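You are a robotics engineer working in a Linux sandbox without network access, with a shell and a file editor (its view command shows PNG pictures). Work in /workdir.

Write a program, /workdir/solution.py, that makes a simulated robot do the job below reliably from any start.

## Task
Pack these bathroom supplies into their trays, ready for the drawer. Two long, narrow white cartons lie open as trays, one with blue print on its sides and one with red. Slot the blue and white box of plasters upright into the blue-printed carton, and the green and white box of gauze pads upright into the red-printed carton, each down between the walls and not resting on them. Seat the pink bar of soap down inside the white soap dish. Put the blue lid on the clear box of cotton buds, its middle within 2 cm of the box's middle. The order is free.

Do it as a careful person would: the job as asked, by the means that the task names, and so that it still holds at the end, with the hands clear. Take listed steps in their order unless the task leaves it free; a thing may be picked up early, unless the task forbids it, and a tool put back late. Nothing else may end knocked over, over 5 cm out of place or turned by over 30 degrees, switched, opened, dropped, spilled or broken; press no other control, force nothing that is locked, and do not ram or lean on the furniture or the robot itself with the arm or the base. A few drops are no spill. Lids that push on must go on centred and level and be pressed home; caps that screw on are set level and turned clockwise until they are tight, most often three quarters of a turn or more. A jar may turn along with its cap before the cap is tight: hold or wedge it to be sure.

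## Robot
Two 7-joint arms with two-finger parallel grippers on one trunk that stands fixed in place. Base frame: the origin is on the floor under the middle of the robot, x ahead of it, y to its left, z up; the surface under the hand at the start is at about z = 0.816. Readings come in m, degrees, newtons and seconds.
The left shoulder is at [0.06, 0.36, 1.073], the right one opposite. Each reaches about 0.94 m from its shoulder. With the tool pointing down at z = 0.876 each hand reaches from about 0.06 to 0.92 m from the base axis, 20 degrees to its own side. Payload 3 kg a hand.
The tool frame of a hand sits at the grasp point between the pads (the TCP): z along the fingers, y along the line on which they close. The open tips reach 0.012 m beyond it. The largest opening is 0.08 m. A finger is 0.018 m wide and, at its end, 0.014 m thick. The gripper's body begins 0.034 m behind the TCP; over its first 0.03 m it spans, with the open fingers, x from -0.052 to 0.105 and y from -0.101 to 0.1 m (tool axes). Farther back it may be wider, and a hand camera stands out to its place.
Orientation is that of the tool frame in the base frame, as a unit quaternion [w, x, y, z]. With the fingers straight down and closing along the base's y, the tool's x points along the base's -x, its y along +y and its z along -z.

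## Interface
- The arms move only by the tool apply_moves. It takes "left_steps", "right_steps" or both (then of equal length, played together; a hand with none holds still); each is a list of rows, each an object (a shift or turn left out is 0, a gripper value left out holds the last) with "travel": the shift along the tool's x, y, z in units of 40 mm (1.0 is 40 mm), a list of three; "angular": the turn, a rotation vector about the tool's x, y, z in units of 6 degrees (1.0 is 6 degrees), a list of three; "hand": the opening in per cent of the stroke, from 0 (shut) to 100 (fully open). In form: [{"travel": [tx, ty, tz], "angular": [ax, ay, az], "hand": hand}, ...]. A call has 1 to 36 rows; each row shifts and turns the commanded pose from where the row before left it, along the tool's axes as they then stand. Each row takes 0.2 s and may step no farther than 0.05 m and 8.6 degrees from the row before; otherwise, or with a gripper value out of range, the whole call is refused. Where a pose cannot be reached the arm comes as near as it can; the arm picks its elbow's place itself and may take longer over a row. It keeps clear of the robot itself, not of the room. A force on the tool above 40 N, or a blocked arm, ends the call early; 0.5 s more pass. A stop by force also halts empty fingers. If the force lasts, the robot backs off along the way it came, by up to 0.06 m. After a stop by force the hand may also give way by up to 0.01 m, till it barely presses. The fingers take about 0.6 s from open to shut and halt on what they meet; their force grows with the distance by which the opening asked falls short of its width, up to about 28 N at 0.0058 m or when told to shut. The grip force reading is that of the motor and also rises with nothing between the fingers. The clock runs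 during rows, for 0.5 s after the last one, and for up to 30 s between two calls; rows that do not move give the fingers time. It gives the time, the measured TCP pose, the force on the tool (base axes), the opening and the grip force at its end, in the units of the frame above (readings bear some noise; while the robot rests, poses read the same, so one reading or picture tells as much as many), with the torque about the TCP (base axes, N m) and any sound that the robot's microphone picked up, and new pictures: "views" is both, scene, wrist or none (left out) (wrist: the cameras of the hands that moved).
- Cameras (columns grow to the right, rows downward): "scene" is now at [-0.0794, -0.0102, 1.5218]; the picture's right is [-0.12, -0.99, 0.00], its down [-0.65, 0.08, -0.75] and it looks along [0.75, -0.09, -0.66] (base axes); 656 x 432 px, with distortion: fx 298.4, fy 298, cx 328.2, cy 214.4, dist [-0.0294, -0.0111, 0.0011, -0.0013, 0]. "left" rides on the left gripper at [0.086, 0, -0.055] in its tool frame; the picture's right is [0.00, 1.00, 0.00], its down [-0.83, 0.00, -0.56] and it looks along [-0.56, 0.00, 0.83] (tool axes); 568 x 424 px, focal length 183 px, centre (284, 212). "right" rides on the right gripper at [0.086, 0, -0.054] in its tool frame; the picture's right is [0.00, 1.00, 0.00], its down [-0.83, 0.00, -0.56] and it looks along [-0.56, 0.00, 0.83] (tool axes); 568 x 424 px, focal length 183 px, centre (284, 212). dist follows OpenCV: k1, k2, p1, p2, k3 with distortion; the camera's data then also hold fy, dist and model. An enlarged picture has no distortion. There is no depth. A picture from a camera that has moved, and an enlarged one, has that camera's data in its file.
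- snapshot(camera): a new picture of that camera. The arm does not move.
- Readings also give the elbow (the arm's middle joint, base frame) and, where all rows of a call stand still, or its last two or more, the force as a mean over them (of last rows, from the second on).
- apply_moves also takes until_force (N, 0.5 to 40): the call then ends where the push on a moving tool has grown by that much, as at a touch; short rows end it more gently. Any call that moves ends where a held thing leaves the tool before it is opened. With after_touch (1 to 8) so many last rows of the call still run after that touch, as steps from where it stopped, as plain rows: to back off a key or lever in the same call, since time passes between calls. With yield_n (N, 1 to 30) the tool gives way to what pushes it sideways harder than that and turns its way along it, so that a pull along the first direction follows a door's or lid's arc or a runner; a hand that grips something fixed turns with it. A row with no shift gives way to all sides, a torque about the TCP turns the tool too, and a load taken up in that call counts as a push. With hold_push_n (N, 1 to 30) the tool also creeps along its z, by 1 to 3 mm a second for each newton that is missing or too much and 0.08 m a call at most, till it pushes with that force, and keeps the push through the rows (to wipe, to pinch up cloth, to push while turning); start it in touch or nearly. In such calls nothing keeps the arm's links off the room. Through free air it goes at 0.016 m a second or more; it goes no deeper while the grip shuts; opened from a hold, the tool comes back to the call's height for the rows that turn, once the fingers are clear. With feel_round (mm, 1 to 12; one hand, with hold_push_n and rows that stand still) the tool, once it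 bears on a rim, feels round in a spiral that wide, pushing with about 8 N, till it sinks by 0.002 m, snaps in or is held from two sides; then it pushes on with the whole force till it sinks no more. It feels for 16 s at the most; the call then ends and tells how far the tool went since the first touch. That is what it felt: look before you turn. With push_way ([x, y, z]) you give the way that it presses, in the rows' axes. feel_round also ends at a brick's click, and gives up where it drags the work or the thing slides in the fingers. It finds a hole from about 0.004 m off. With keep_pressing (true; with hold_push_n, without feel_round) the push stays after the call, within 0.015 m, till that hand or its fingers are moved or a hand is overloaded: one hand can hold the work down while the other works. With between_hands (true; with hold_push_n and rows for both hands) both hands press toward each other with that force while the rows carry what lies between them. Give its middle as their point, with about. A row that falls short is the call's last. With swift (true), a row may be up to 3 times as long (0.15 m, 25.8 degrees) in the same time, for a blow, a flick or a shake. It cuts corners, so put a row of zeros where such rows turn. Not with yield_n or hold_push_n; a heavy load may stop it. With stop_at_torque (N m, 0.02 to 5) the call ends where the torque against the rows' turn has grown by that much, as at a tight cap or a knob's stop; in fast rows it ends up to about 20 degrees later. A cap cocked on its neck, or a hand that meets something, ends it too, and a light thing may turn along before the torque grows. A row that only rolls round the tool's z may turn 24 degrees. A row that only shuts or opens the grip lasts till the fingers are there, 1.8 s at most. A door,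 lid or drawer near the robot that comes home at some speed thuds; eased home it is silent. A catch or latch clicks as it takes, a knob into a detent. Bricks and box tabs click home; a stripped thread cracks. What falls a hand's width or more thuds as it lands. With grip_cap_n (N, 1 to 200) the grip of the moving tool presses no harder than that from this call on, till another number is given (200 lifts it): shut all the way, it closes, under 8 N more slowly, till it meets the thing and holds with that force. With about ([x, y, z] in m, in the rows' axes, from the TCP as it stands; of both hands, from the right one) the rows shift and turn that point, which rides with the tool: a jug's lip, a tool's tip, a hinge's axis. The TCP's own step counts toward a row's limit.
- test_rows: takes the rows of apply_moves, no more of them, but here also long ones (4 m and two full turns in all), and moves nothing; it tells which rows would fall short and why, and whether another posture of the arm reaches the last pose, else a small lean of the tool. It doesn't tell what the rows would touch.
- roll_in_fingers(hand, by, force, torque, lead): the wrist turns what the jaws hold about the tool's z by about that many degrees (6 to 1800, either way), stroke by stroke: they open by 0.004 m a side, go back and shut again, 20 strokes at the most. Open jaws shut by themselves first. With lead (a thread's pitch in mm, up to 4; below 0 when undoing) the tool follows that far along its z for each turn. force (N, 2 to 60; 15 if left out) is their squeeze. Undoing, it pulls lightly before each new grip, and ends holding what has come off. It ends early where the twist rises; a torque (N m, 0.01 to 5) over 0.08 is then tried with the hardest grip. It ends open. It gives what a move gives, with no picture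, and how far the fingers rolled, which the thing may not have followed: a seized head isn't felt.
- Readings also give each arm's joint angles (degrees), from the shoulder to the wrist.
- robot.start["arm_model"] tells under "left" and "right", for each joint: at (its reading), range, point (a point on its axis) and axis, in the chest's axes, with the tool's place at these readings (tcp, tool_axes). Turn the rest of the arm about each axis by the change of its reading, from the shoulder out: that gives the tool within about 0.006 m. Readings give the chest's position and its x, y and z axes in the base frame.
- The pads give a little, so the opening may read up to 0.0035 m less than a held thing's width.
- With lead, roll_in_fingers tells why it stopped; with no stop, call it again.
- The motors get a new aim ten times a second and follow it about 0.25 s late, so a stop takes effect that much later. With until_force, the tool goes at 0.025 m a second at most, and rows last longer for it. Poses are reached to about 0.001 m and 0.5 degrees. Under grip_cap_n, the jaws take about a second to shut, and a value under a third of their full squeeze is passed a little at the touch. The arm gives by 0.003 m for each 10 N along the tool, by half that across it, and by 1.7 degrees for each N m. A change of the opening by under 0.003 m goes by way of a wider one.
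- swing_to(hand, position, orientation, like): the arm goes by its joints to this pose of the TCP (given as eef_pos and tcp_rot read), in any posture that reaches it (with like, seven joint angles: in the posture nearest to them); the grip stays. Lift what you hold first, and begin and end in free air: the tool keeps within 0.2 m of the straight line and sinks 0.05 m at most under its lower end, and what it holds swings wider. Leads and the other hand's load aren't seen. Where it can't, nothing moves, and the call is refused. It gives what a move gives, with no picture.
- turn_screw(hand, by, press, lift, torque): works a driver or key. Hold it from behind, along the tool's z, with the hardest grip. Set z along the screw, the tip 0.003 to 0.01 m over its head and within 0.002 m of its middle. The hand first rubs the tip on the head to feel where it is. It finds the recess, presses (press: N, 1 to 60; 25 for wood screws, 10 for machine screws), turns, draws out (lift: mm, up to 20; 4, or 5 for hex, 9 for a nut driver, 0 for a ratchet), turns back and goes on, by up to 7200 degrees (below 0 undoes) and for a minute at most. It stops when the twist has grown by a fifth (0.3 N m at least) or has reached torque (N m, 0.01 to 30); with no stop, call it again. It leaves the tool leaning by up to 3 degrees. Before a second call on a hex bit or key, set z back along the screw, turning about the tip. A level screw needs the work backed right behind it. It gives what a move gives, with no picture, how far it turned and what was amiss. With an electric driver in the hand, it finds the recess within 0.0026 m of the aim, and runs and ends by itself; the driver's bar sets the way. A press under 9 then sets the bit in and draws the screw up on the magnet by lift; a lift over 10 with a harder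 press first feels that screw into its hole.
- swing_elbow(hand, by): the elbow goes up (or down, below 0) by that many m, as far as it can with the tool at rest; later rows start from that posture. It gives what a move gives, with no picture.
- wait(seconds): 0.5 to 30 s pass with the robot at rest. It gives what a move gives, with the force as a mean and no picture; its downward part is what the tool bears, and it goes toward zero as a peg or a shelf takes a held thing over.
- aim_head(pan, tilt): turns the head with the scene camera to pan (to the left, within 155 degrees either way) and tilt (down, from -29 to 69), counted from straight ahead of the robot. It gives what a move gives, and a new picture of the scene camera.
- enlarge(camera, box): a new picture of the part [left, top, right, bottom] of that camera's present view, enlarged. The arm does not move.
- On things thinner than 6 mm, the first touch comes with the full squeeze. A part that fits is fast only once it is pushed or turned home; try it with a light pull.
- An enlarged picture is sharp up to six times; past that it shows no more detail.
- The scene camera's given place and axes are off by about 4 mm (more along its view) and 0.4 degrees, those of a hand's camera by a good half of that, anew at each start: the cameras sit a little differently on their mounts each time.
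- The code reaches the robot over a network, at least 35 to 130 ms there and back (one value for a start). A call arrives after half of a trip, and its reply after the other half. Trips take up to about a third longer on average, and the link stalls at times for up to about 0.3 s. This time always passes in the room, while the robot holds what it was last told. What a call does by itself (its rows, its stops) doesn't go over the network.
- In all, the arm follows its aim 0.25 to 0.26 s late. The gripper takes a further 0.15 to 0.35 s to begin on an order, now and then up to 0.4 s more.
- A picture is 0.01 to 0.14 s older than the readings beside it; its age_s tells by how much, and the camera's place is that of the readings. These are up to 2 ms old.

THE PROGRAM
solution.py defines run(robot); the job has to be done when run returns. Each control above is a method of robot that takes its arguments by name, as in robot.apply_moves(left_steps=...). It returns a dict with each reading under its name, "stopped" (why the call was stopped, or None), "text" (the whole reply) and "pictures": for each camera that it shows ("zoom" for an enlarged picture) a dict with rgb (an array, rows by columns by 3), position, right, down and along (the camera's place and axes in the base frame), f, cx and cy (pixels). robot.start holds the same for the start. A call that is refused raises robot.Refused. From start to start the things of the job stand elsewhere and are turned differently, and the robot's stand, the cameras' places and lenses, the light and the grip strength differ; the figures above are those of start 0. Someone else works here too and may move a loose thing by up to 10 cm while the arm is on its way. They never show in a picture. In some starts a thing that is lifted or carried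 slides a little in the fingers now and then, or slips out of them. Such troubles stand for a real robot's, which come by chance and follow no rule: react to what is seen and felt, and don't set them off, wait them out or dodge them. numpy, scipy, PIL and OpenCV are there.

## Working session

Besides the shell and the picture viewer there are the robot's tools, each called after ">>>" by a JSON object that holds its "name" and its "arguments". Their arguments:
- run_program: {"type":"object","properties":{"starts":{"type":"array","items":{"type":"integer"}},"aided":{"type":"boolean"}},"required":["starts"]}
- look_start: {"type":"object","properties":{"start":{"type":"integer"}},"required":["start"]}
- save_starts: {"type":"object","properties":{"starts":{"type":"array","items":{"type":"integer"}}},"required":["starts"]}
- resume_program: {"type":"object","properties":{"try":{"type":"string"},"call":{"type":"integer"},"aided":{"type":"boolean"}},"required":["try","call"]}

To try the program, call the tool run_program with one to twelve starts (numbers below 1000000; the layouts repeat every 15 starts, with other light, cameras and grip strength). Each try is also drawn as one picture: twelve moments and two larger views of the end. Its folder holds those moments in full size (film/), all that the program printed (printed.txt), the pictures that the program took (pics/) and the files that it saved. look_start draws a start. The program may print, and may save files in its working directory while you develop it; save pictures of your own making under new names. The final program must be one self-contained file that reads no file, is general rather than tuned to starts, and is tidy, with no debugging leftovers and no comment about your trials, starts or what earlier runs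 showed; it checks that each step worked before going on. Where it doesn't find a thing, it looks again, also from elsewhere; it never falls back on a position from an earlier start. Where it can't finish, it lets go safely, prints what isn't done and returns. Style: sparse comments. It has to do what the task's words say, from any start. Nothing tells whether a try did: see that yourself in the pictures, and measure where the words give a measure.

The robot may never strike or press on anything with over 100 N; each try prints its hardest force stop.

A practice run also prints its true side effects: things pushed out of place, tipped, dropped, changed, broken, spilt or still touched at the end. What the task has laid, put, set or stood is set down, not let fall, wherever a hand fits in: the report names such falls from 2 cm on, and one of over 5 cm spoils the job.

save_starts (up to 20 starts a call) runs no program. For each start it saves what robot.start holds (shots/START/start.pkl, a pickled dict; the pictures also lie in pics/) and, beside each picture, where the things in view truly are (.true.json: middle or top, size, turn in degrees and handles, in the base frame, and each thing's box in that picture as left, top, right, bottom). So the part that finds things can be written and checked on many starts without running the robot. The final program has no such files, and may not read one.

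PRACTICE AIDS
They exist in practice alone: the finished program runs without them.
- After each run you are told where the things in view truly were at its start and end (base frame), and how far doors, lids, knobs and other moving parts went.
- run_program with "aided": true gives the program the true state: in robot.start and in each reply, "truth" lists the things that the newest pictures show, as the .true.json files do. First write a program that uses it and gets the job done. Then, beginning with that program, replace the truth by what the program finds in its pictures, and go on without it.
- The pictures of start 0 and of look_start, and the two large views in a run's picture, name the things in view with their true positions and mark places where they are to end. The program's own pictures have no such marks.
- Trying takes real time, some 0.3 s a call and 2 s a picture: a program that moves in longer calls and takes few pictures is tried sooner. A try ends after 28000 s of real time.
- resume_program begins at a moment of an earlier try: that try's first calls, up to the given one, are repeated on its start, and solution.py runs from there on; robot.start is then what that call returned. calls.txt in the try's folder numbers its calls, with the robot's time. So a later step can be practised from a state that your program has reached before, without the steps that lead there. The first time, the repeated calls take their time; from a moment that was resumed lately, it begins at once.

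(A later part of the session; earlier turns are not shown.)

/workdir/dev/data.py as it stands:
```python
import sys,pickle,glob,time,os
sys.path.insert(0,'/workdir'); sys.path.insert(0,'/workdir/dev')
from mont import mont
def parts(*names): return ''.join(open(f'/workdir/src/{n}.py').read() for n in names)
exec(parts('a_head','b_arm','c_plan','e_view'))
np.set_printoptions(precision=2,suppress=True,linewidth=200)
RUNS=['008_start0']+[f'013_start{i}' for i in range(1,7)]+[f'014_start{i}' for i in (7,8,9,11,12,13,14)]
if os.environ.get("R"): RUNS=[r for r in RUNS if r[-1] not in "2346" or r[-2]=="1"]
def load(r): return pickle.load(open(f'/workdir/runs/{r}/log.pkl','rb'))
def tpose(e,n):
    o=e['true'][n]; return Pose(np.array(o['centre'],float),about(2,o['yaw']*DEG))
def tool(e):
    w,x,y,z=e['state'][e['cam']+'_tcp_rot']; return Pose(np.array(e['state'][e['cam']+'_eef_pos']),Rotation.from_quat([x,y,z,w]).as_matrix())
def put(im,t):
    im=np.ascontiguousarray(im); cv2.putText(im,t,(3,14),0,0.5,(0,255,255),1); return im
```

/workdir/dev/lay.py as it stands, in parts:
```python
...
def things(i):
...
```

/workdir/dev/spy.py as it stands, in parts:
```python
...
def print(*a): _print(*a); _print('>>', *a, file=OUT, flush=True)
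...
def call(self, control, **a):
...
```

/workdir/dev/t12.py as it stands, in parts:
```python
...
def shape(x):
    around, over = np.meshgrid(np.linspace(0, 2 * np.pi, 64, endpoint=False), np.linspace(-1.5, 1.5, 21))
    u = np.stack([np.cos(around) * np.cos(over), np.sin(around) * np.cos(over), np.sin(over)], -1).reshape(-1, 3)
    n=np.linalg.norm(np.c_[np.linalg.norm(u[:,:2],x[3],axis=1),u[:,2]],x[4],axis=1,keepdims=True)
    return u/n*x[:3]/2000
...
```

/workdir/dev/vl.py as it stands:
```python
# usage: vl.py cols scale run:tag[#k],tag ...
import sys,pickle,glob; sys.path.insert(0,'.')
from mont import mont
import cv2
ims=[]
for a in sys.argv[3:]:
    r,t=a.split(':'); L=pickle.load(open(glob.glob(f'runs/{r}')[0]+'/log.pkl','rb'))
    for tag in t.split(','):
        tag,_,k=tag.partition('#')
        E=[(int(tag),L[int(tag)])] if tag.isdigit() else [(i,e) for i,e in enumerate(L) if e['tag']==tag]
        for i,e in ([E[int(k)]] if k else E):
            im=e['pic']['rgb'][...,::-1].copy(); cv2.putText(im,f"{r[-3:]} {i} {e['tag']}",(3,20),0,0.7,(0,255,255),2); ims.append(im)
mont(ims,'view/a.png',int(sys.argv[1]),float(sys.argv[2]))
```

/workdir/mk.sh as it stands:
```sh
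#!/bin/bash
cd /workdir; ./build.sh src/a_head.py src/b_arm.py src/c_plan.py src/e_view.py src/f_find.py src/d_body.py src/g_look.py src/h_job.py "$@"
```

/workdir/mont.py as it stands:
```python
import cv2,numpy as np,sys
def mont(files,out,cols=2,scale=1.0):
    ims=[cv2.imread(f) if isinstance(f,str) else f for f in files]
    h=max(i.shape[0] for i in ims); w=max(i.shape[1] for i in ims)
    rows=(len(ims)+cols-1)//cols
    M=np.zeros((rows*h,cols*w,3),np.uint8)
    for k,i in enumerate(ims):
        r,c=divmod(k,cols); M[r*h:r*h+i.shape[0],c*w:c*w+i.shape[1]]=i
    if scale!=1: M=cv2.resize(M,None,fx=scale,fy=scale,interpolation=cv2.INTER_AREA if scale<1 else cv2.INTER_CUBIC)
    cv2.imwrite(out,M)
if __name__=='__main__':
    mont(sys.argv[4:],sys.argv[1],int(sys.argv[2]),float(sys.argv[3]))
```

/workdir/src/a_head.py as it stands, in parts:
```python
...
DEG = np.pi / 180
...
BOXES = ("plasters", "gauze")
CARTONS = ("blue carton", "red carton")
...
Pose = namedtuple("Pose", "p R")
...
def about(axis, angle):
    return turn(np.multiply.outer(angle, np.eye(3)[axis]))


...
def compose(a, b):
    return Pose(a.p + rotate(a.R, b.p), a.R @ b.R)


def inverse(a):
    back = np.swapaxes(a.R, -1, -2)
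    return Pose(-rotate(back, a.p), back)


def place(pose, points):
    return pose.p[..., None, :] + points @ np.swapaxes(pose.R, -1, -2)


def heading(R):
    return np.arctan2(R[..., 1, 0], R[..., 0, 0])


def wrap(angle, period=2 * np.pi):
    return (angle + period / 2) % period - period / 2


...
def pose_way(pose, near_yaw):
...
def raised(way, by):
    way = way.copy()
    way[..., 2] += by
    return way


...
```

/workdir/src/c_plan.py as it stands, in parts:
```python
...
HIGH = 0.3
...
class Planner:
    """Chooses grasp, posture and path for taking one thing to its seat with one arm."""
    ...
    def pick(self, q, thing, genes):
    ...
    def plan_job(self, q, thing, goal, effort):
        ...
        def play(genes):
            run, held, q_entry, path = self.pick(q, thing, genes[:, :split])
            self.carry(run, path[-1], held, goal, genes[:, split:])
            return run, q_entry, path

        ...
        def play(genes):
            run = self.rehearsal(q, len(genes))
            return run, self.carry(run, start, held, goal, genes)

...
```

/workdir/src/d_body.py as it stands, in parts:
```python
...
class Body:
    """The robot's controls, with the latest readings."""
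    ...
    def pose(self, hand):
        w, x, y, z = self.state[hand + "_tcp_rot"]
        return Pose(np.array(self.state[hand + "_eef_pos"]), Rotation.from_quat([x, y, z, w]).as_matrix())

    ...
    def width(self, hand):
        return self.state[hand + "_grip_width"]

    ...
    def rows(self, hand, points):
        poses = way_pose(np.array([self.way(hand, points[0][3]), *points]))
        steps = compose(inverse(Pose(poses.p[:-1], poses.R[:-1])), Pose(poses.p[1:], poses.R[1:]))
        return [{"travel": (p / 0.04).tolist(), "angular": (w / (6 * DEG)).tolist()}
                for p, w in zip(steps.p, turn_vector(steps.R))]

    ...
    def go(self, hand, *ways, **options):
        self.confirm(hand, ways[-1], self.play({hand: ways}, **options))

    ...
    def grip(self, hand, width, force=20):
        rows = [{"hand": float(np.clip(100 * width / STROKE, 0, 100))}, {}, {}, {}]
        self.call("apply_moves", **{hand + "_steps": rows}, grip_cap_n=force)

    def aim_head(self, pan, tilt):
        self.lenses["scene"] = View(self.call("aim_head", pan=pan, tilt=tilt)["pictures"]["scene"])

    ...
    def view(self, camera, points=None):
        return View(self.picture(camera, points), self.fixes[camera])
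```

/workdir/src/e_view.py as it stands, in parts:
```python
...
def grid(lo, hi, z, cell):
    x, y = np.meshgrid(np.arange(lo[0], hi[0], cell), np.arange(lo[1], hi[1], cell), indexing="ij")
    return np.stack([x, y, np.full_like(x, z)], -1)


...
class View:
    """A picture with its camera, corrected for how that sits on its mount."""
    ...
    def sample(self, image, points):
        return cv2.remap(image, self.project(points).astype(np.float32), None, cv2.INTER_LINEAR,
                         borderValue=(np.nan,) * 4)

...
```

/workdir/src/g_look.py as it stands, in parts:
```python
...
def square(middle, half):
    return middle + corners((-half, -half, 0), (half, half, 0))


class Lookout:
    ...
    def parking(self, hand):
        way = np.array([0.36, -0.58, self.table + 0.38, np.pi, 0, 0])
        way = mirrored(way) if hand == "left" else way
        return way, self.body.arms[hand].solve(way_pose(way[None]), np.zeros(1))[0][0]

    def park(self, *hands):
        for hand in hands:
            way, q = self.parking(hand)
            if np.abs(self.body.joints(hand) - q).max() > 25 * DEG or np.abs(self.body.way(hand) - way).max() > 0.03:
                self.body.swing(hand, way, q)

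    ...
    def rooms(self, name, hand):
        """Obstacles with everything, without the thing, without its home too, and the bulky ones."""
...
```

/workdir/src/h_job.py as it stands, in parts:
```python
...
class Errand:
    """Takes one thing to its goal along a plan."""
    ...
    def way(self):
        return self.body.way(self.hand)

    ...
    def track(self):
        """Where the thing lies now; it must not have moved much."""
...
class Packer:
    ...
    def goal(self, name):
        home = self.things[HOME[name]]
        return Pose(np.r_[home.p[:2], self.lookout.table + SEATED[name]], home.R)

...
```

>>> {"name": "resume_program", "arguments": {"try": "020_start3", "call": 224, "aided": true}}

```text
start 3: the program ran to its end; ended at 406 s after 16 calls; force stops 0; side effects: none; picture: runs/022_start3/film.png
truly, at the start (base frame, m): box of plasters middle [0.43, 0.152, 0.868], turned -167.0 degrees; toothpaste box top [0.52, 0.03, 0.819], turned -90.0 degrees; box of gauze pads middle [0.4, 0.05, 0.868], turned -90.0 degrees; toothpaste box top [0.52, -0.25, 0.819], turned -90.0 degrees; bar of soap middle [0.729, -0.119, 0.831], turned 119.0 degrees; soap dish top [0.882, -0.078, 0.826], turned -103.0 degrees; cotton bud box lid middle [0.539, -0.405, 0.822], turned -90.0 degrees; cotton bud box middle [0.399, -0.134, 0.829], turned 4.0 degrees; toothbrush middle [0.7, 0.11, 0.824], turned -86.0 degrees; toothbrush middle [0.63, 0.1, 0.824], turned -95.0 degrees; tumbler middle [0.83, 0.18, 0.862], turned -90.0 degrees; toothpaste box middle [0.52, -0.25, 0.835], turned -90.0 degrees; toothbrush pot middle [0.87, 0.05, 0.866], turned -90.0 degrees; toothpaste box middle [0.52, 0.03, 0.835], turned -90.0 degrees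; cotton bud middle [0.399, -0.155, 0.822], turned 4.0 degrees; cotton bud middle [0.4, -0.149, 0.822], turned 4.0 degrees
truly, at the end (base frame, m): box of plasters middle [0.43, 0.152, 0.868], turned -167.0 degrees; toothpaste box top [0.52, 0.03, 0.819], turned -90.0 degrees; box of gauze pads middle [0.412, 0.013, 0.868], turned -90.0 degrees; toothpaste box top [0.52, -0.25, 0.819], turned -90.0 degrees; bar of soap middle [0.879, -0.08, 0.84], turned 84.0 degrees; soap dish top [0.882, -0.078, 0.826], turned -103.0 degrees; cotton bud box lid middle [0.393, -0.129, 0.84], turned -175.0 degrees; cotton bud box middle [0.394, -0.131, 0.829], turned 5.0 degrees; toothpaste box middle [0.52, 0.03, 0.835], turned -90.0 degrees; cotton bud middle [0.392, -0.108, 0.822], turned 4.0 degrees; cotton bud middle [0.391, -0.114, 0.822], turned 4.0 degrees; cotton bud middle [0.395, -0.121, 0.822], turned 4.0 degrees; cotton bud middle [0.394, -0.127, 0.822], turned 4.0 degrees; cotton bud middle [0.393, -0.133, 0.822], turned 5.0 degrees; cotton bud middle [0.396, -0.14, 0.822], turned 5.0 degrees; toothbrush middle [0.63, 0.1, 0.824], turned -95.0 degrees
truly, parts that move: toothbrush button slides from 0 (shut) to 2 (open) mm: -0 at the start, -0 to -0 on the way, -0 at the end; top supply drawer slides from 0 (shut) to 400 (open) mm: 0 at the start, 0 to 0 on the way, 0 at the end; hair dryer switch slides from 0 (shut) to 16 (open) mm: 0 at the start, 0 to 0 on the way, 0 at the end
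399.7 [397.4  49.1 927.2] 0.0253 13.1 [([0.397, 0.047, 0.897], -90.0, 0)] None []
400.5 [397.8  50.1 942.1] 0.0253 13.1 [([0.398, 0.048, 0.911], -90.0, 0)] None []
401.3 [397.8  51.2 956. ] 0.0253 12.8 [([0.398, 0.05, 0.925], -90.0, 0)] None []
402.1 [403.6  31.8 955.7] 0.0253 13.3 [([0.404, 0.03, 0.925], -90.0, 0)] None []
403.0 [412.9  15.1 956.4] 0.0259 0.1 [([0.412, 0.025, 0.875], -90.0, 13)] None []
404.1 [418.2  -3.4 956.1] 0.003 0.2 [([0.412, 0.013, 0.868], -90.0, 0)] stopped in row 1 (right hand): the held thing left the tool; the commanded pose is now the measured one []
[([0.412, 0.013, 0.868], -90.0, 0)] [([0.412, 0.013, 0.868], -90.0, 0)]
```

```bash
cd /workdir && cat > dev/x3.py <<'EOF'

import pickle
np.set_printoptions(precision=1, suppress=True, linewidth=200)
CAP, PACE, LIFT, FAR = 15, 0.02, 0.044, 0.25
def run(robot):
    room = pickle.load(open('/workdir/runs/020_start3/room.pkl', 'rb'))
    now = dict(robot.start); robot.start = room['start']
    b = Body(robot); b.state.update(now); hand = 'right'
    def truth(cam=hand):
        return [(o['centre'], o['yaw'], o.get('tilt')) for o in b.call('snapshot', camera=cam)['truth'] if 'gauze' in o['name'] and 'centre' in o]
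    b.grip(hand, 0, CAP)
    w = b.way(hand); path = b.track(hand, [raised(w, LIFT), raised(w, LIFT) + FAR * np.array([0.12, -0.3, 0, 0, 0, 0])], PACE)
    r = b.call('apply_moves', right_steps=b.rows(hand, path))
    for k in range(4):
        print(r['time'], b.way(hand)[:3] * 1e3, b.width(hand), r['right_finger_force'], truth(), r['stopped'], [l for l in r['text'].split('\n') if 'heard' in l])
        r = b.call('wait', seconds=0.5)
    print(truth('scene'))
EOF
./mk.sh dev/x3.py
```

```text
1397 solution.py
```

>>> {"name": "resume_program", "arguments": {"try": "020_start3", "call": 224, "aided": true}}

```text
start 3: the program ran to its end; ended at 406 s after 11 calls; force stops 0; side effects: plaster box is still touched; picture: runs/023_start3/film.png
truly, at the start (base frame, m): box of plasters middle [0.43, 0.152, 0.868], turned -167.0 degrees; toothpaste box top [0.52, 0.03, 0.819], turned -90.0 degrees; box of gauze pads middle [0.4, 0.05, 0.868], turned -90.0 degrees; toothpaste box top [0.52, -0.25, 0.819], turned -90.0 degrees; bar of soap middle [0.729, -0.119, 0.831], turned 119.0 degrees; soap dish top [0.882, -0.078, 0.826], turned -103.0 degrees; cotton bud box lid middle [0.539, -0.405, 0.822], turned -90.0 degrees; cotton bud box middle [0.399, -0.134, 0.829], turned 4.0 degrees; toothbrush middle [0.7, 0.11, 0.824], turned -86.0 degrees; toothbrush middle [0.63, 0.1, 0.824], turned -95.0 degrees; tumbler middle [0.83, 0.18, 0.862], turned -90.0 degrees; toothpaste box middle [0.52, -0.25, 0.835], turned -90.0 degrees; toothbrush pot middle [0.87, 0.05, 0.866], turned -90.0 degrees; toothpaste box middle [0.52, 0.03, 0.835], turned -90.0 degrees; cotton bud middle [0.399, -0.155, 0.822], turned 4.0 degrees; cotton bud middle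 [0.4, -0.149, 0.822], turned 4.0 degrees
truly, at the end (base frame, m): box of plasters middle [0.43, 0.152, 0.868], turned -167.0 degrees; toothpaste box top [0.52, 0.03, 0.819], turned -90.0 degrees; box of gauze pads middle [0.428, -0.026, 0.924], turned -90.0 degrees; toothpaste box top [0.52, -0.25, 0.819], turned -90.0 degrees; bar of soap middle [0.879, -0.08, 0.84], turned 84.0 degrees; soap dish top [0.882, -0.078, 0.826], turned -103.0 degrees; cotton bud box lid middle [0.393, -0.129, 0.84], turned -175.0 degrees; cotton bud box middle [0.394, -0.131, 0.829], turned 5.0 degrees; cotton bud middle [0.392, -0.108, 0.822], turned 4.0 degrees; cotton bud middle [0.391, -0.114, 0.822], turned 4.0 degrees; toothpaste box middle [0.52, 0.03, 0.835], turned -90.0 degrees; cotton bud middle [0.395, -0.121, 0.822], turned 4.0 degrees; cotton bud middle [0.394, -0.127, 0.822], turned 4.0 degrees; cotton bud middle [0.393, -0.133, 0.822], turned 5.0 degrees; cotton bud middle [0.396, -0.14, 0.822], turned 5.0 degrees; cotton bud middle [0.395, -0.146, 0.822], turned 5.0 degrees
truly, parts that move: top toiletry drawer slides from 0 (shut) to 400 (open) mm: 0 at the start, 0 to 0 on the way, 0 at the end
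401.1 [428.2 -24.6 955. ] 0.0253 13.0 [([0.428, -0.026, 0.924], -90.0, 0)] None []
402.2 [428.1 -24.4 954.8] 0.0253 13.5 [([0.428, -0.026, 0.924], -90.0, 0)] None []
403.3 [428.1 -24.4 954.8] 0.0253 12.8 [([0.428, -0.026, 0.924], -90.0, 0)] None []
404.4 [428.1 -24.4 954.8] 0.0253 12.9 [([0.428, -0.026, 0.924], -90.0, 0)] None []
[([0.428, -0.026, 0.924], -90.0, 0)]
```

```bash
cd /workdir && grep -A1 -H "LOST" runs/0*/printed.txt runs/0*/out.txt 2>/dev/null | cut -c1-330 | head; ls runs/020_start3/film | head -20; python3 - <<'EOF'
import pickle,glob,numpy as np
for r in sorted(glob.glob('runs/020_*')):
    L=pickle.load(open(r+'/log.pkl','rb'))
    out=[]
    for e in L:
        if e['tag'].startswith('check_hold'):
            h=e['cam']; out.append((e['tag'][11:15], e['state'][h+'_force'][2]))
    print(r, {n: round(float(np.mean([f for m,f in out if m==n])),2) for n in {m for m,_ in out}})
EOF
```

```text
runs/006_start0/printed.txt:LOST
runs/006_start0/printed.txt-down 30.6 [0.3971, 0.2068, 0.8995] [0.001, -0.565, 0.825, -0.001] [90.3, 36.3, -35.4, 100.7, 25.8, 51.3, -25.1] [0.1085, -0.1179, 1.2899] F [0.4, 0.0, -0.5] w 0.0604 0.0
--
runs/014_start12/out.txt:   LOST? the right hand did not arrive (stopped in row 11 (right hand): the held thing left the tool; the commanded pose is now the measured one) 0.0404
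runs/014_start12/out.txt-   {'name': 'cotton bud box lid', 'centre': [0.336, -0.471, 0.822], 'size': [0.097, 0.071, 0.012], 'yaw': -97.0, 'tilt': 0, 'foot_top_z': [0.816, 0.828], 'seen': 50}
--
runs/014_start7/out.txt:   LOST? the right hand did not arrive (stopped in row 8 (right hand): the held thing left the tool; the commanded pose is now the measured one) 0.0
runs/014_start7/out.txt-   {'name': 'box of gauze pads', 'centre': [0.399, 0.063, 0.868], 'size': [0.072, 0.026, 0.105], 'yaw': 18.0, 'tilt': 0, 'foot_top_z': [0.816, 0.921], 'seen': 53}
00_0s.png
01_25s.png
02_52s.png
03_82s.png
04_108s.png
05_136s.png
06_186s.png
07_236s.png
08_297s.png
09_368s.png
10_449s.png
11_553s.png
runs/020_start0 {'gauz': -0.1, 'lid': -0.3, 'plas': 0.0, 'soap': -1.1}
runs/020_start1 {'gauz': -0.35, 'lid': 0.05, 'plas': -0.55, 'soap': -0.75}
runs/020_start2 {'gauz': -0.3, 'lid': -0.4, 'plas': -0.15, 'soap': -0.55}
runs/020_start3 {'gauz': -1.0, 'lid': 0.1, 'plas': -0.25, 'soap': -0.85}
runs/020_start4 {'gauz': -0.25, 'lid': 0.05, 'plas': 0.2, 'soap': -0.85}
runs/020_start5 {'gauz': -0.17, 'lid': -0.27, 'plas': 0.15, 'soap': -0.9}
runs/020_start6 {'gauz': -0.35, 'lid': 0.6, 'plas': -0.17, 'soap': -1.25}
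runs/020_start7 {'gauz': -0.4, 'lid': -0.4, 'plas': -0.9, 'soap': -1.0}
```

```bash
cd /workdir && cat > dev/x3.py <<'EOF'

import pickle
np.set_printoptions(precision=1, suppress=True, linewidth=200)
CAP, PACE = 15, 0.02
def run(robot):
    room = pickle.load(open('/workdir/runs/020_start3/room.pkl', 'rb'))
    now = dict(robot.start); robot.start = room['start']
    b = Body(robot); b.state.update(now); hand = 'right'
    def truth(cam=hand):
        return [(o['centre'], o['yaw'], o.get('tilt')) for o in b.call('snapshot', camera=cam)['truth'] if 'gauze' in o['name'] and 'centre' in o]
    w = b.way(hand); w[2] = 0.956; slips = 0; last = None
    for k in range(40):
        a = w + [0.02, -0.01, 0, 0, 0, 0]; c = w + [0.03, -0.09, 0, 0, 0, 0]
        st = b.play({hand: [raised(b.way(hand, w[3]), 0.956 - b.way(hand)[2]), c, a, c, a]}, PACE)
        T = truth()
        if st or k == 0 or abs(T[0][0][2] - last[0][0][2]) > 0.002: print(k, b.state['time'], b.way(hand)[:3] * 1e3, b.width(hand), b.state['right_finger_force'], T, st and st[:20], [l for l in b.state['text'].split('\n') if 'heard' in l])
        last = T
        if st:
            b.call('wait', seconds=1); T = truth() or truth('scene'); print('   rest', T)
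            if not T or T[0][2] > 3 or T[0][0][2] < 0.8: break
            b.grip(hand, 0.056); g = w.copy(); g[:2] = T[0][0][:2]; g[3] = w[3] + wrap(T[0][1] * DEG - w[3], np.pi); g[2] = 0.8995
            b.go(hand, raised(g, 0.06)); b.go(hand, g, pace=0.01); b.grip(hand, 0, CAP); b.go(hand, raised(g, 0.012), pace=0.006)
EOF
./mk.sh dev/x3.py
```

```text
1402 solution.py
```

>>> {"name": "resume_program", "arguments": {"try": "020_start3", "call": 224, "aided": true}}

```text
start 3: the program ran to its end; ended at 623 s after 97 calls; force stops 0; side effects: none; picture: runs/024_start3/film.png
truly, at the start (base frame, m): box of plasters middle [0.43, 0.152, 0.868], turned -167.0 degrees; toothpaste box top [0.52, 0.03, 0.819], turned -90.0 degrees; box of gauze pads middle [0.4, 0.05, 0.868], turned -90.0 degrees; toothpaste box top [0.52, -0.25, 0.819], turned -90.0 degrees; bar of soap middle [0.729, -0.119, 0.831], turned 119.0 degrees; soap dish top [0.882, -0.078, 0.826], turned -103.0 degrees; cotton bud box lid middle [0.539, -0.405, 0.822], turned -90.0 degrees; cotton bud box middle [0.399, -0.134, 0.829], turned 4.0 degrees; toothbrush middle [0.7, 0.11, 0.824], turned -86.0 degrees; toothbrush middle [0.63, 0.1, 0.824], turned -95.0 degrees; tumbler middle [0.83, 0.18, 0.862], turned -90.0 degrees; toothpaste box middle [0.52, -0.25, 0.835], turned -90.0 degrees; toothbrush pot middle [0.87, 0.05, 0.866], turned -90.0 degrees; toothpaste box middle [0.52, 0.03, 0.835], turned -90.0 degrees; cotton bud middle [0.399, -0.155, 0.822], turned 4.0 degrees; cotton bud middle [0.4, -0.149, 0.822], turned 4.0 degrees
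truly, at the end (base frame, m): box of plasters middle [0.43, 0.152, 0.868], turned -167.0 degrees; toothpaste box top [0.52, 0.03, 0.819], turned -90.0 degrees; box of gauze pads middle [0.478, 0.03, 0.855], turned -90.0 degrees; toothpaste box top [0.52, -0.25, 0.819], turned -90.0 degrees; bar of soap middle [0.879, -0.08, 0.84], turned 84.0 degrees; soap dish top [0.882, -0.078, 0.826], turned -103.0 degrees; cotton bud box lid middle [0.393, -0.129, 0.84], turned -175.0 degrees; cotton bud box middle [0.394, -0.131, 0.829], turned 5.0 degrees; toothpaste box middle [0.52, 0.03, 0.835], turned -90.0 degrees; toothbrush middle [0.63, 0.1, 0.824], turned -95.0 degrees; toothbrush middle [0.7, 0.11, 0.824], turned -86.0 degrees; comb middle [0.64, -0.15, 0.818], turned -83.0 degrees; toothpaste box middle [0.52, -0.25, 0.835], turned -90.0 degrees; top toiletry drawer middle [0.543, -0.043, 0.657], slid to 0.0 (shut 0.0, open 0.4); tumbler middle [0.83, 0.18, 0.862], turned -90.0 degrees
truly, parts that move: top toiletry drawer slides from 0 (shut) to 400 (open) mm: 0 at the start, 0 to 0 on the way, 0 at the end
0 399.8 [423.  -28.  956.8] 0.0029 0.0 [([0.4, 0.048, 0.868], -90.0, 0)] stopped in row 9 (ri []
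   rest [([0.4, 0.048, 0.868], -90.0, 0)]
1 417.7 [418.6  38.7 955.7] 0.0253 12.9 [([0.419, 0.039, 0.927], -90.0, 1)] None []
10 464.1 [416.5  40.8 958.1] 0.0253 12.4 [([0.416, 0.041, 0.929], -90.0, 0)] None []
11 469.4 [419.3  38.9 955.9] 0.0253 13.0 [([0.419, 0.039, 0.927], -90.0, 0)] None []
12 473.2 [427.7 -31.7 956. ] 0.0033 0.1 [([0.418, 0.036, 0.868], -89.0, 0)] stopped in row 16 (r []
   rest [([0.418, 0.036, 0.868], -89.0, 0)]
13 490.6 [417.   38.5 958.3] 0.0255 13.1 [([0.417, 0.038, 0.929], -90.0, 0)] None []
14 495.7 [419.   40.4 954.3] 0.0255 12.7 [([0.419, 0.04, 0.925], -89.0, 0)] None []
15 500.9 [417.1  39.2 956.6] 0.0255 13.0 [([0.417, 0.038, 0.927], -90.0, 0)] None []
21 531.9 [417.1  41.1 954.6] 0.0255 13.0 [([0.417, 0.04, 0.925], -89.0, 0)] None []
22 537.1 [417.7  39.4 957.8] 0.0255 13.2 [([0.418, 0.038, 0.928], -90.0, 0)] None []
23 542.4 [418.3  39.9 955.2] 0.0255 12.8 [([0.418, 0.039, 0.925], -90.0, 0)] None []
32 589.0 [418.9  38.4 957.1] 0.0255 12.9 [([0.419, 0.038, 0.928], -90.0, 0)] None []
33 594.1 [418.2  39.3 954.7] 0.0255 12.6 [([0.418, 0.038, 0.925], -90.0, 0)] None []
34 599.3 [417.2  41.  956.4] 0.0255 13.4 [([0.417, 0.04, 0.927], -90.0, 0)] None []
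35 603.5 [427.  -31.8 957.7] 0.0088 0.1 [([0.423, 0.014, 0.868], -90.0, 0)] stopped in row 18 (r []
   rest [([0.423, 0.014, 0.868], -90.0, 0)]
36 620.9 [418.6  39.9 955.8] 0.0002 0.1 [([0.478, 0.03, 0.855], -90.0, 58)] stopped in row 23 (r []
   rest [([0.478, 0.03, 0.855], -90.0, 58)]
```

```bash
cd /workdir && cat > dev/t15.py <<'EOF'
exec(open('/workdir/dev/t1.py').read().split("if __name__")[0])
for n in CARTONS+('bud box','dish'):
  A=[]
  for r in sorted(glob.glob('runs/020_*')+glob.glob('runs/015_*')):
    L=load(r[5:]); T=next(e for e in L if n in e['true'] and e['tag']=='scan'); t=tpose(T,n); p=Pose(*T['things'][n])
    e=[e for e in L[:40] if e['tag']=='inspect '+n][-1]; v=View(e['pic'],e['fix']); d=(t.p-v.pose.p); 
    ay=t.R[:,1]*np.sign(t.R[0,1]+1e-3)
    A.append([(p.p-t.p)@ay*1e3, np.degrees(np.arctan2(d@ay,-d[2])), wrap(heading(p.R)-heading(t.R),np.pi)/DEG, heading(t.R)/DEG, e['cam']=='left', *(p.p-t.p)[:2]*1e3])
  print(n); print(np.array(A).T.round(1))
EOF
python3 dev/t15.py; python3 dev/vl.py 4 0.6 "020_start6:inspect blue carton#0,inspect red carton#0,check_home blue carton#0,check_home red carton#0"
```

```text
blue carton
[[  0.    1.4  -0.1  -0.4   0.2  -0.1   0.3  -0.    1.    0.7]
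 [ 10.5   9.9  10.5  11.8  10.8  11.4   9.8  10.7  10.2   8.7]
 [ -0.2  -0.2  -0.3   0.1   0.2  -0.2  -0.2  -0.1   0.1  -0.7]
 [-90.  -90.  -90.  -90.  102.  -90.  -90.  -90.  -78.  -56. ]
 [  1.    0.    1.    0.    0.    0.    1.    0.    1.    1. ]
 [  0.    1.4  -0.1  -0.4   0.2  -0.1   0.3  -0.    1.2   1. ]
 [ -1.3   0.5  -1.2   0.1  -0.1  -0.4  -0.1   0.6  -0.9  -0.2]]
red carton
[[ -0.3   0.5  -0.5  -1.8  -0.2  -1.1  -1.   -1.3   0.3  -1.6]
 [ 10.6   9.5  10.7  12.   11.5  12.5  10.   11.5   9.1  12.1]
 [  0.3   0.3   0.4   0.6   0.5   0.3   0.1   0.4   0.4   0.6]
 [-90.  -90.  -90.  -90.  -90.  -90.  -90.  -90.  -90.  -90. ]
 [  0.    0.    0.    0.    0.    0.    0.    0.    0.    0. ]
 [ -0.3   0.5  -0.5  -1.8  -0.2  -1.1  -1.   -1.3   0.3  -1.6]
 [  0.1   1.7   0.3   1.2   1.1   1.1   0.6   2.1   1.6   2.1]]
bud box
[[  1.6   2.    1.7  -0.    1.8  -1.1  -0.8   1.8  -0.5   0.3]
 [ 10.1   9.6  10.4  10.6  11.1   1.8   7.5   1.2   8.   11.6]
 [  0.4   0.7   0.4   0.8  -0.1   0.1  -0.3  -0.3   0.   -0. ]
 [-90.  -90.  -90.  -69.  -90.    4.   45.  -14.   68.  -90. ]
 [  0.    0.    0.    0.    0.    0.    0.    0.    0.    0. ]
 [  1.6   2.    1.7  -0.1   1.8  -1.6  -0.4  -1.5   0.2   0.3]
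 [  0.2   1.3   0.3   0.1  -0.7   1.    0.7   2.2   1.9   0.1]]
dish
[[  -1.1    0.2   -0.4   -1.4   -0.3   -0.8   -0.8   -0.9    0.1   -3. ]
 [  36.    30.1   36.1   -2.    27.4   39.9   34.2   -0.7   40.6   37.8]
 [   0.2   -0.2    0.     0.4    0.1   -0.2   -0.6   -0.4    0.5    0.1]
 [ -63.    87.   -63.     4.   146.  -103.   126.  -172.    97.    66. ]
 [   0.     0.     0.     0.     0.     0.     0.     0.     0.     0. ]
 [  -0.7    0.2   -0.2   -2.    -0.9   -0.7   -0.2   -1.2   -0.1   -2.4]
 [  -1.1    0.5   -0.5    1.2    0.2    0.4   -1.1    0.8    0.9    2.1]]
```

View /workdir/view/a.png

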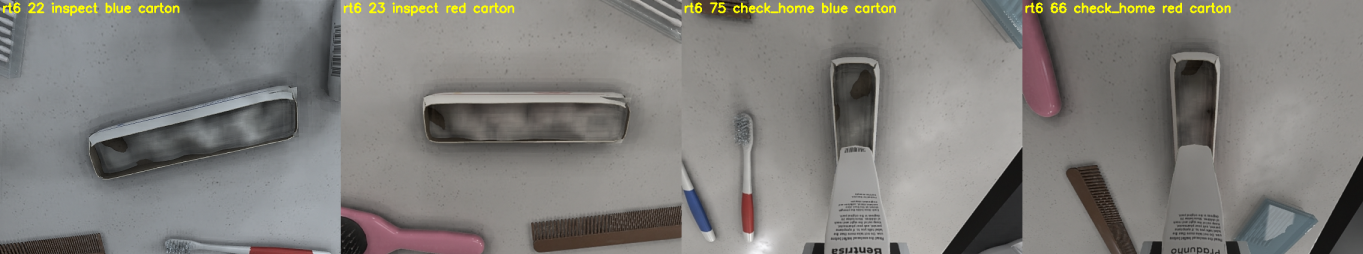

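```bash
cd /workdir && cat > dev/t16.py <<'EOF'
exec(open('/workdir/dev/t1.py').read().split("if __name__")[0])
F={}
for r in sorted(glob.glob('runs/020_*')+glob.glob('runs/015_*')):
  L=load(r[5:])
  for e in L:
    if not e['tag'].startswith(('inspect','track','survey')): continue
    for n in BOXES:
      if n not in e['true'] or e['true'][n].get('tilt') or e['true'][n]['centre'][2]>0.869: continue
      t=tpose(e,n); v=View(e['pic'],e['fix'])
      for side in (-1,1):
        mid=t.p+t.R[:,1]*side*0.013; d=v.pose.p-mid; facing=side*t.R[:,1]@d/np.linalg.norm(d)
        g=grid((-0.056,-0.040),(0.056,0.040),0,0.0004); pts=np.stack([g[...,1]*-side,np.full(g.shape[:2],side*0.013),-g[...,0]],-1)
        im=v.sample(v.rgb.astype(np.float32),place(t,pts))
        res=facing*v.f/np.linalg.norm(d)
        if facing>0.3 and np.isfinite(im).all(): F.setdefault((n,side),[]).append((res,im,e['cam']))
ims=[]
for k in sorted(F):
    A=sorted(F[k],key=lambda a:-a[0]); print(k,len(A),[round(a[0]) for a in A[:6]])
    for a in A[:6:2]: ims.append(put(np.clip(a[1]/np.percentile(a[1],90)*220,0,255).astype(np.uint8)[...,::-1],f'{k[0][:5]} {k[1]}'))
mont(ims,'view/a.png',6,1.0)
EOF
python3 dev/t16.py
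```

```text
('gauze', -1) 6 [681, 645, 629, 224, 220, 198]
('gauze', 1) 14 [660, 606, 606, 585, 585, 585]
('plasters', -1) 7 [583, 570, 552, 496, 366, 169]
('plasters', 1) 9 [660, 613, 585, 478, 478, 261]
```

View /workdir/view/a.png

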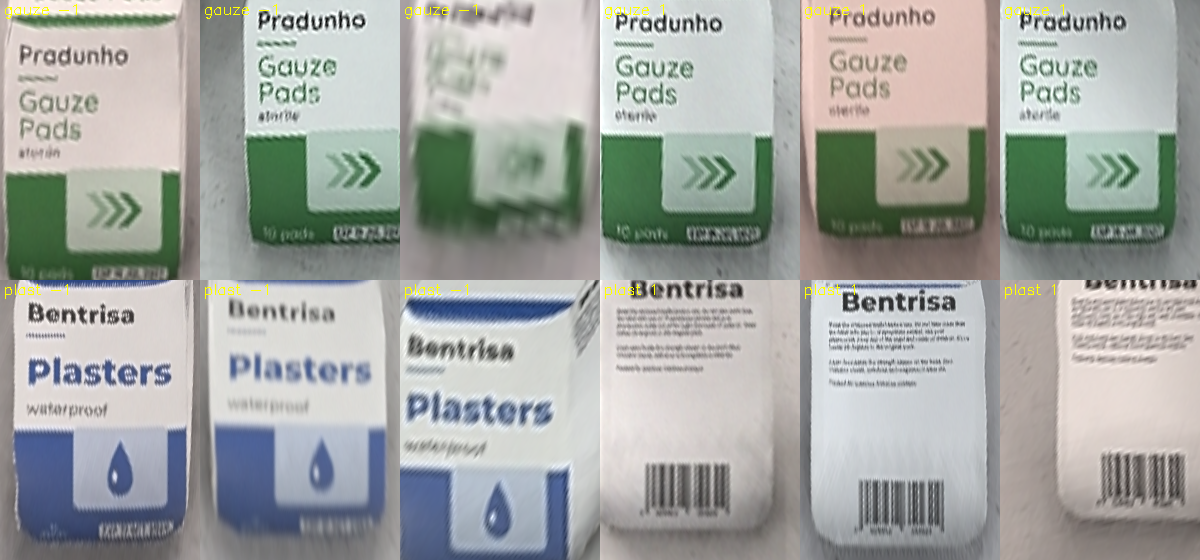

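```bash
cd /workdir && cat > dev/res.py <<'EOF'

# ---- dev only: take up a logged try; set RUN (and CALL) before this part
def restore(robot):
    room = pickle.load(open(f'/workdir/runs/{RUN}/room.pkl', 'rb')); L = pickle.load(open(f'/workdir/runs/{RUN}/log.pkl', 'rb'))
    now = dict(robot.start); robot.start = room['start']
    P = Packer(robot); P.body.state.update(now); P.body.fixes.update(room['fixes'])
    P.lookout.table, P.lookout.wall, P.lookout.cloud = room['table'], room['wall'], room['cloud']
    e = [e for e in L if e['call'] <= CALL][-1]
    P.things.update({n: Pose(*p) for n, p in e['things'].items()}); TRUE.update(e['true'])
    P.body.aim_head(-12, 47)
    return P
def _run(robot):
    main(restore(robot))
EOF
cat > dev/x4.py <<'EOF'
RUN, CALL, SIGN = '020_start1', 72, 1
def main(P):
    b, lo = P.body, P.lookout
    for name, spot in (('plasters', (0.5, 0.46)), ('gauze', (0.5, 0.30))):
        arm = b.arms['left']
        plan = Planner(arm, name, lo.rooms(name, 'left'), lo.table, P.rng).plan_job(lo.parking('left')[1], P.things[name], P.goal(name), 1)
        E = Errand(lo, plan); E.pick()
        w = b.way('left'); b.go('left', raised(w, 0.12))
        R = about(2, 90 * DEG) @ about(0, SIGN * 24 * DEG)
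        t = pose_way(compose(Pose(np.r_[spot, lo.table + 0.056], R), inverse(E.held)), w[3])
        b.go('left', raised(t, 0.12), t, pace=0.02); b.grip('left', 0.08); b.go('left', raised(t, 0.12)); del P.things[name]; E.held = None
        for dx, dy in ((0, 0), (0.08, 0), (0, 0.1), (-0.06, -0.06)):
            b.go('left', np.array([spot[0] + 0.06 + dx, spot[1] + dy, lo.table + HIGH, np.pi, 0, 0]))
            b.view('left', square(np.r_[spot, lo.table], 0.14))
        print(name, TRUE[name])
        lo.park('left')
EOF
sed -n 70,74p runs/020_start1/calls.txt; grep scan runs/020_start1/out.txt; ./mk.sh dev/spy.py dev/res.py dev/x4.py
```

```text
70 101.7 s snapshot
71 103.1 s apply_moves
72 103.2 s snapshot
73 111.4 s apply_moves
74 115.5 s swing_to
  scan #39 c72 wall 1.100 30389 
1491 solution.py
```

>>> {"name": "resume_program", "arguments": {"try": "020_start1", "call": 72, "aided": true}}

```text
start 1: the program ran to its end; ended at 190 s after 48 calls; force stops 0; side effects: none; picture: runs/025_start1/film.png
truly, at the start (base frame, m): box of plasters middle [0.423, 0.169, 0.868], turned 42.0 degrees; toothpaste box top [0.52, -0.02, 0.819], turned -90.0 degrees; box of gauze pads middle [0.428, -0.017, 0.868], turned 146.0 degrees; toothpaste box top [0.52, -0.3, 0.819], turned -90.0 degrees; bar of soap middle [0.754, -0.221, 0.831], turned 160.0 degrees; soap dish top [0.891, -0.189, 0.826], turned 4.0 degrees; cotton bud box lid middle [0.408, -0.505, 0.822], turned -90.0 degrees; cotton bud box middle [0.431, -0.167, 0.829], turned -69.0 degrees; toothpaste box middle [0.52, -0.3, 0.835], turned -90.0 degrees; hairbrush middle [0.646, -0.46, 0.836], turned -96.0 degrees; toothbrush middle [0.63, 0.05, 0.824], turned -95.0 degrees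; toothbrush button middle [0.785, -0.33, 0.906], slid to -0.0 (shut 0.0, open 0.002); toothpaste box middle [0.52, -0.02, 0.835], turned -90.0 degrees; electric toothbrush middle [0.8, -0.33, 0.923], turned -90.0 degrees; toothbrush middle [0.7, 0.06, 0.824], turned -86.0 degrees; comb middle [0.64, -0.2, 0.818], turned -83.0 degrees
truly, at the end (base frame, m): box of plasters middle [0.55, 0.458, 0.831], turned 88.0 degrees; toothpaste box top [0.52, -0.02, 0.819], turned -90.0 degrees; box of gauze pads middle [0.549, 0.299, 0.831], turned 89.0 degrees; toothpaste box top [0.52, -0.3, 0.819], turned -90.0 degrees; bar of soap middle [0.754, -0.221, 0.831], turned 160.0 degrees; soap dish top [0.891, -0.189, 0.826], turned 4.0 degrees; cotton bud box lid middle [0.408, -0.505, 0.822], turned -90.0 degrees; cotton bud box middle [0.431, -0.167, 0.829], turned -69.0 degrees
truly, parts that move: toothbrush button slides from 0 (shut) to 2 (open) mm: -0 at the start, -0 to -0 on the way, -0 at the end; top supply drawer slides from 0 (shut) to 400 (open) mm: 0 at the start, 0 to 0 on the way, 0 at the end; drain stopper slides from 0 (shut) to 11 (open) mm: -0 at the start, -0 to -0 on the way, -0 at the end; wipes pack lid turns from 0 (shut) to 125 (open) degrees: -0 at the start, -0 to -0 on the way, -0 at the end
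plasters {'name': 'box of plasters', 'centre': [0.55, 0.458, 0.831], 'size': [0.072, 0.026, 0.105], 'yaw': 88.0, 'tilt': 88, 'foot_top_z': [0.816, 0.845], 'seen': 7}
gauze {'name': 'box of gauze pads', 'centre': [0.549, 0.299, 0.831], 'size': [0.072, 0.026, 0.105], 'yaw': 89.0, 'tilt': 88, 'foot_top_z': [0.816, 0.845], 'seen': 14}
```

```bash
cd /workdir && sed -i "s/'020_start1', 72, 1/'020_start1', 72, -1/" dev/x4.py && ./mk.sh dev/spy.py dev/res.py dev/x4.py
```

```text
1491 solution.py
```

>>> {"name": "resume_program", "arguments": {"try": "020_start1", "call": 72, "aided": true}}

```text
start 1: the program ran to its end; ended at 190 s after 48 calls; force stops 0; side effects: none; picture: runs/026_start1/film.png
truly, at the start (base frame, m): box of plasters middle [0.423, 0.169, 0.868], turned 42.0 degrees; toothpaste box top [0.52, -0.02, 0.819], turned -90.0 degrees; box of gauze pads middle [0.428, -0.017, 0.868], turned 146.0 degrees; toothpaste box top [0.52, -0.3, 0.819], turned -90.0 degrees; bar of soap middle [0.754, -0.221, 0.831], turned 160.0 degrees; soap dish top [0.891, -0.189, 0.826], turned 4.0 degrees; cotton bud box lid middle [0.408, -0.505, 0.822], turned -90.0 degrees; cotton bud box middle [0.431, -0.167, 0.829], turned -69.0 degrees; toothpaste box middle [0.52, -0.3, 0.835], turned -90.0 degrees; hairbrush middle [0.646, -0.46, 0.836], turned -96.0 degrees; toothbrush middle [0.63, 0.05, 0.824], turned -95.0 degrees; toothbrush button middle [0.785, -0.33, 0.906], slid to -0.0 (shut 0.0, open 0.002); toothpaste box middle [0.52, -0.02, 0.835], turned -90.0 degrees; electric toothbrush middle [0.8, -0.33, 0.923], turned -90.0 degrees; toothbrush middle [0.7, 0.06, 0.824], turned -86.0 degrees; comb middle [0.64, -0.2, 0.818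], turned -83.0 degrees
truly, at the end (base frame, m): box of plasters middle [0.449, 0.46, 0.829], turned 91.0 degrees; toothpaste box top [0.52, -0.02, 0.819], turned -90.0 degrees; box of gauze pads middle [0.45, 0.299, 0.829], turned 90.0 degrees; toothpaste box top [0.52, -0.3, 0.819], turned -90.0 degrees; bar of soap middle [0.754, -0.221, 0.831], turned 160.0 degrees; soap dish top [0.891, -0.189, 0.826], turned 4.0 degrees; cotton bud box lid middle [0.408, -0.505, 0.822], turned -90.0 degrees; cotton bud box middle [0.431, -0.167, 0.829], turned -69.0 degrees
truly, parts that move: toothbrush button slides from 0 (shut) to 2 (open) mm: -0 at the start, -0 to -0 on the way, -0 at the end; wipes pack lid turns from 0 (shut) to 125 (open) degrees: -0 at the start, -0 to -0 on the way, -0 at the end
plasters {'name': 'box of plasters', 'centre': [0.449, 0.46, 0.829], 'size': [0.072, 0.026, 0.105], 'yaw': 91.0, 'tilt': 90, 'foot_top_z': [0.816, 0.842], 'seen': 7}
gauze {'name': 'box of gauze pads', 'centre': [0.45, 0.299, 0.829], 'size': [0.072, 0.026, 0.105], 'yaw': 90.0, 'tilt': 90, 'foot_top_z': [0.816, 0.842], 'seen': 14}
```

```bash
cd /workdir && ls runs | tail -2; python3 - <<'EOF'
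import pickle,sys; sys.path.insert(0,'.')
from mont import mont
import glob
ims=[]
for r in sorted(glob.glob('runs/02[56]_*')):
    L=pickle.load(open(r+'/log.pkl','rb')); E=[e for e in L if e['tag']=='' and e['cam']=='left']
    ims+=[E[k]['pic']['rgb'][...,::-1] for k in (0,4,6)]
mont(ims,'view/a.png',3,0.7)
EOF
```

```text
025_start1
026_start1
```

View /workdir/view/a.png

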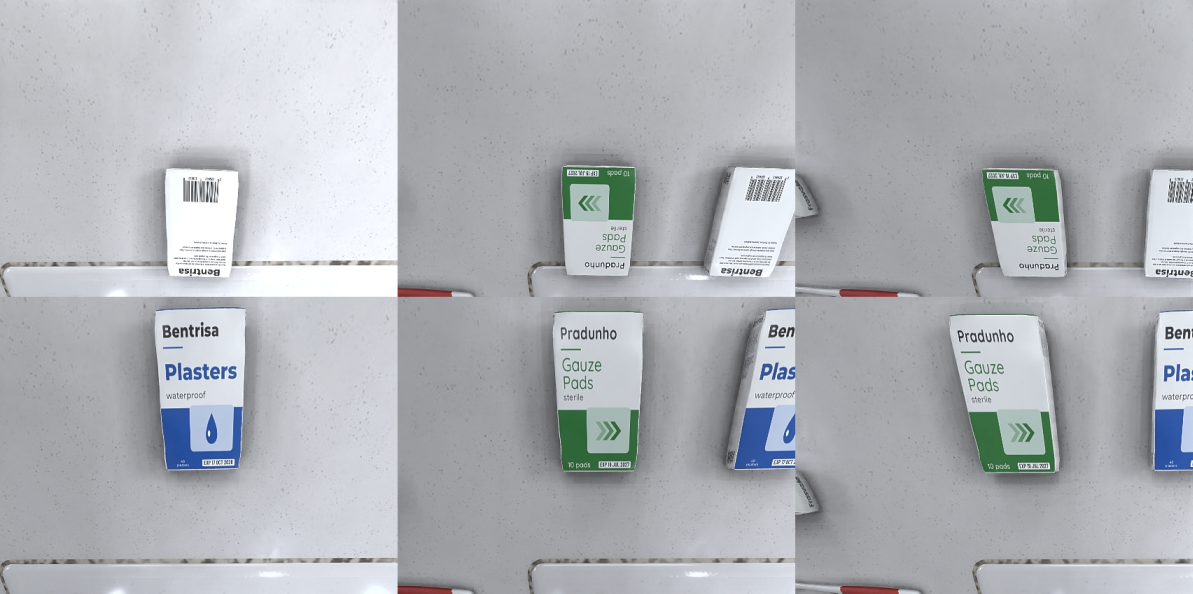

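```bash
cd /workdir && cat > dev/t17.py <<'EOF'
exec(open('/workdir/dev/t1.py').read().split("if __name__")[0])
ims=[]
for r,s in (('026_start1',-1),('025_start1',1)):
    E=[e for e in load(r) if e['tag']=='' and e['cam']=='left']
    for n,ks in (('plasters',(0,1,2,3)),('gauze',(4,5,6,7))):
        acc=[]
        for k in ks:
            e=E[k]; o=e['true'][n]; t=Pose(np.array(o['centre']),about(2,o['yaw']*DEG)@about(0,s*o['tilt']*DEG)); v=View(e['pic'],e['fix'])
            g=grid((-0.06,-0.04),(0.06,0.04),0,0.00025); pts=np.stack([g[...,1]*-s,np.full(g.shape[:2],s*0.013),-g[...,0]],-1)
            acc.append(v.sample(v.rgb.astype(np.float32),place(t,pts)))
        im=np.nan_to_num(np.nanmean(acc,0)).astype(np.uint8)[...,::-1].copy()
        for z in range(-50,51,10): cv2.line(im,(0,240-4*z),(320,240-4*z),(0,0,255),1); cv2.putText(im,str(z),(0,238-4*z),0,0.4,(0,0,255))
        for x in range(-30,31,10): cv2.line(im,(160+4*x,0),(160+4*x,480),(0,0,255),1); cv2.putText(im,str(-s*x),(162+4*x,10),0,0.4,(0,0,255))
        ims.append(im)
mont(ims,'view/a.png',4,1.2)
EOF
python3 dev/t17.py 2>/dev/null
```

```text
(no output)
```

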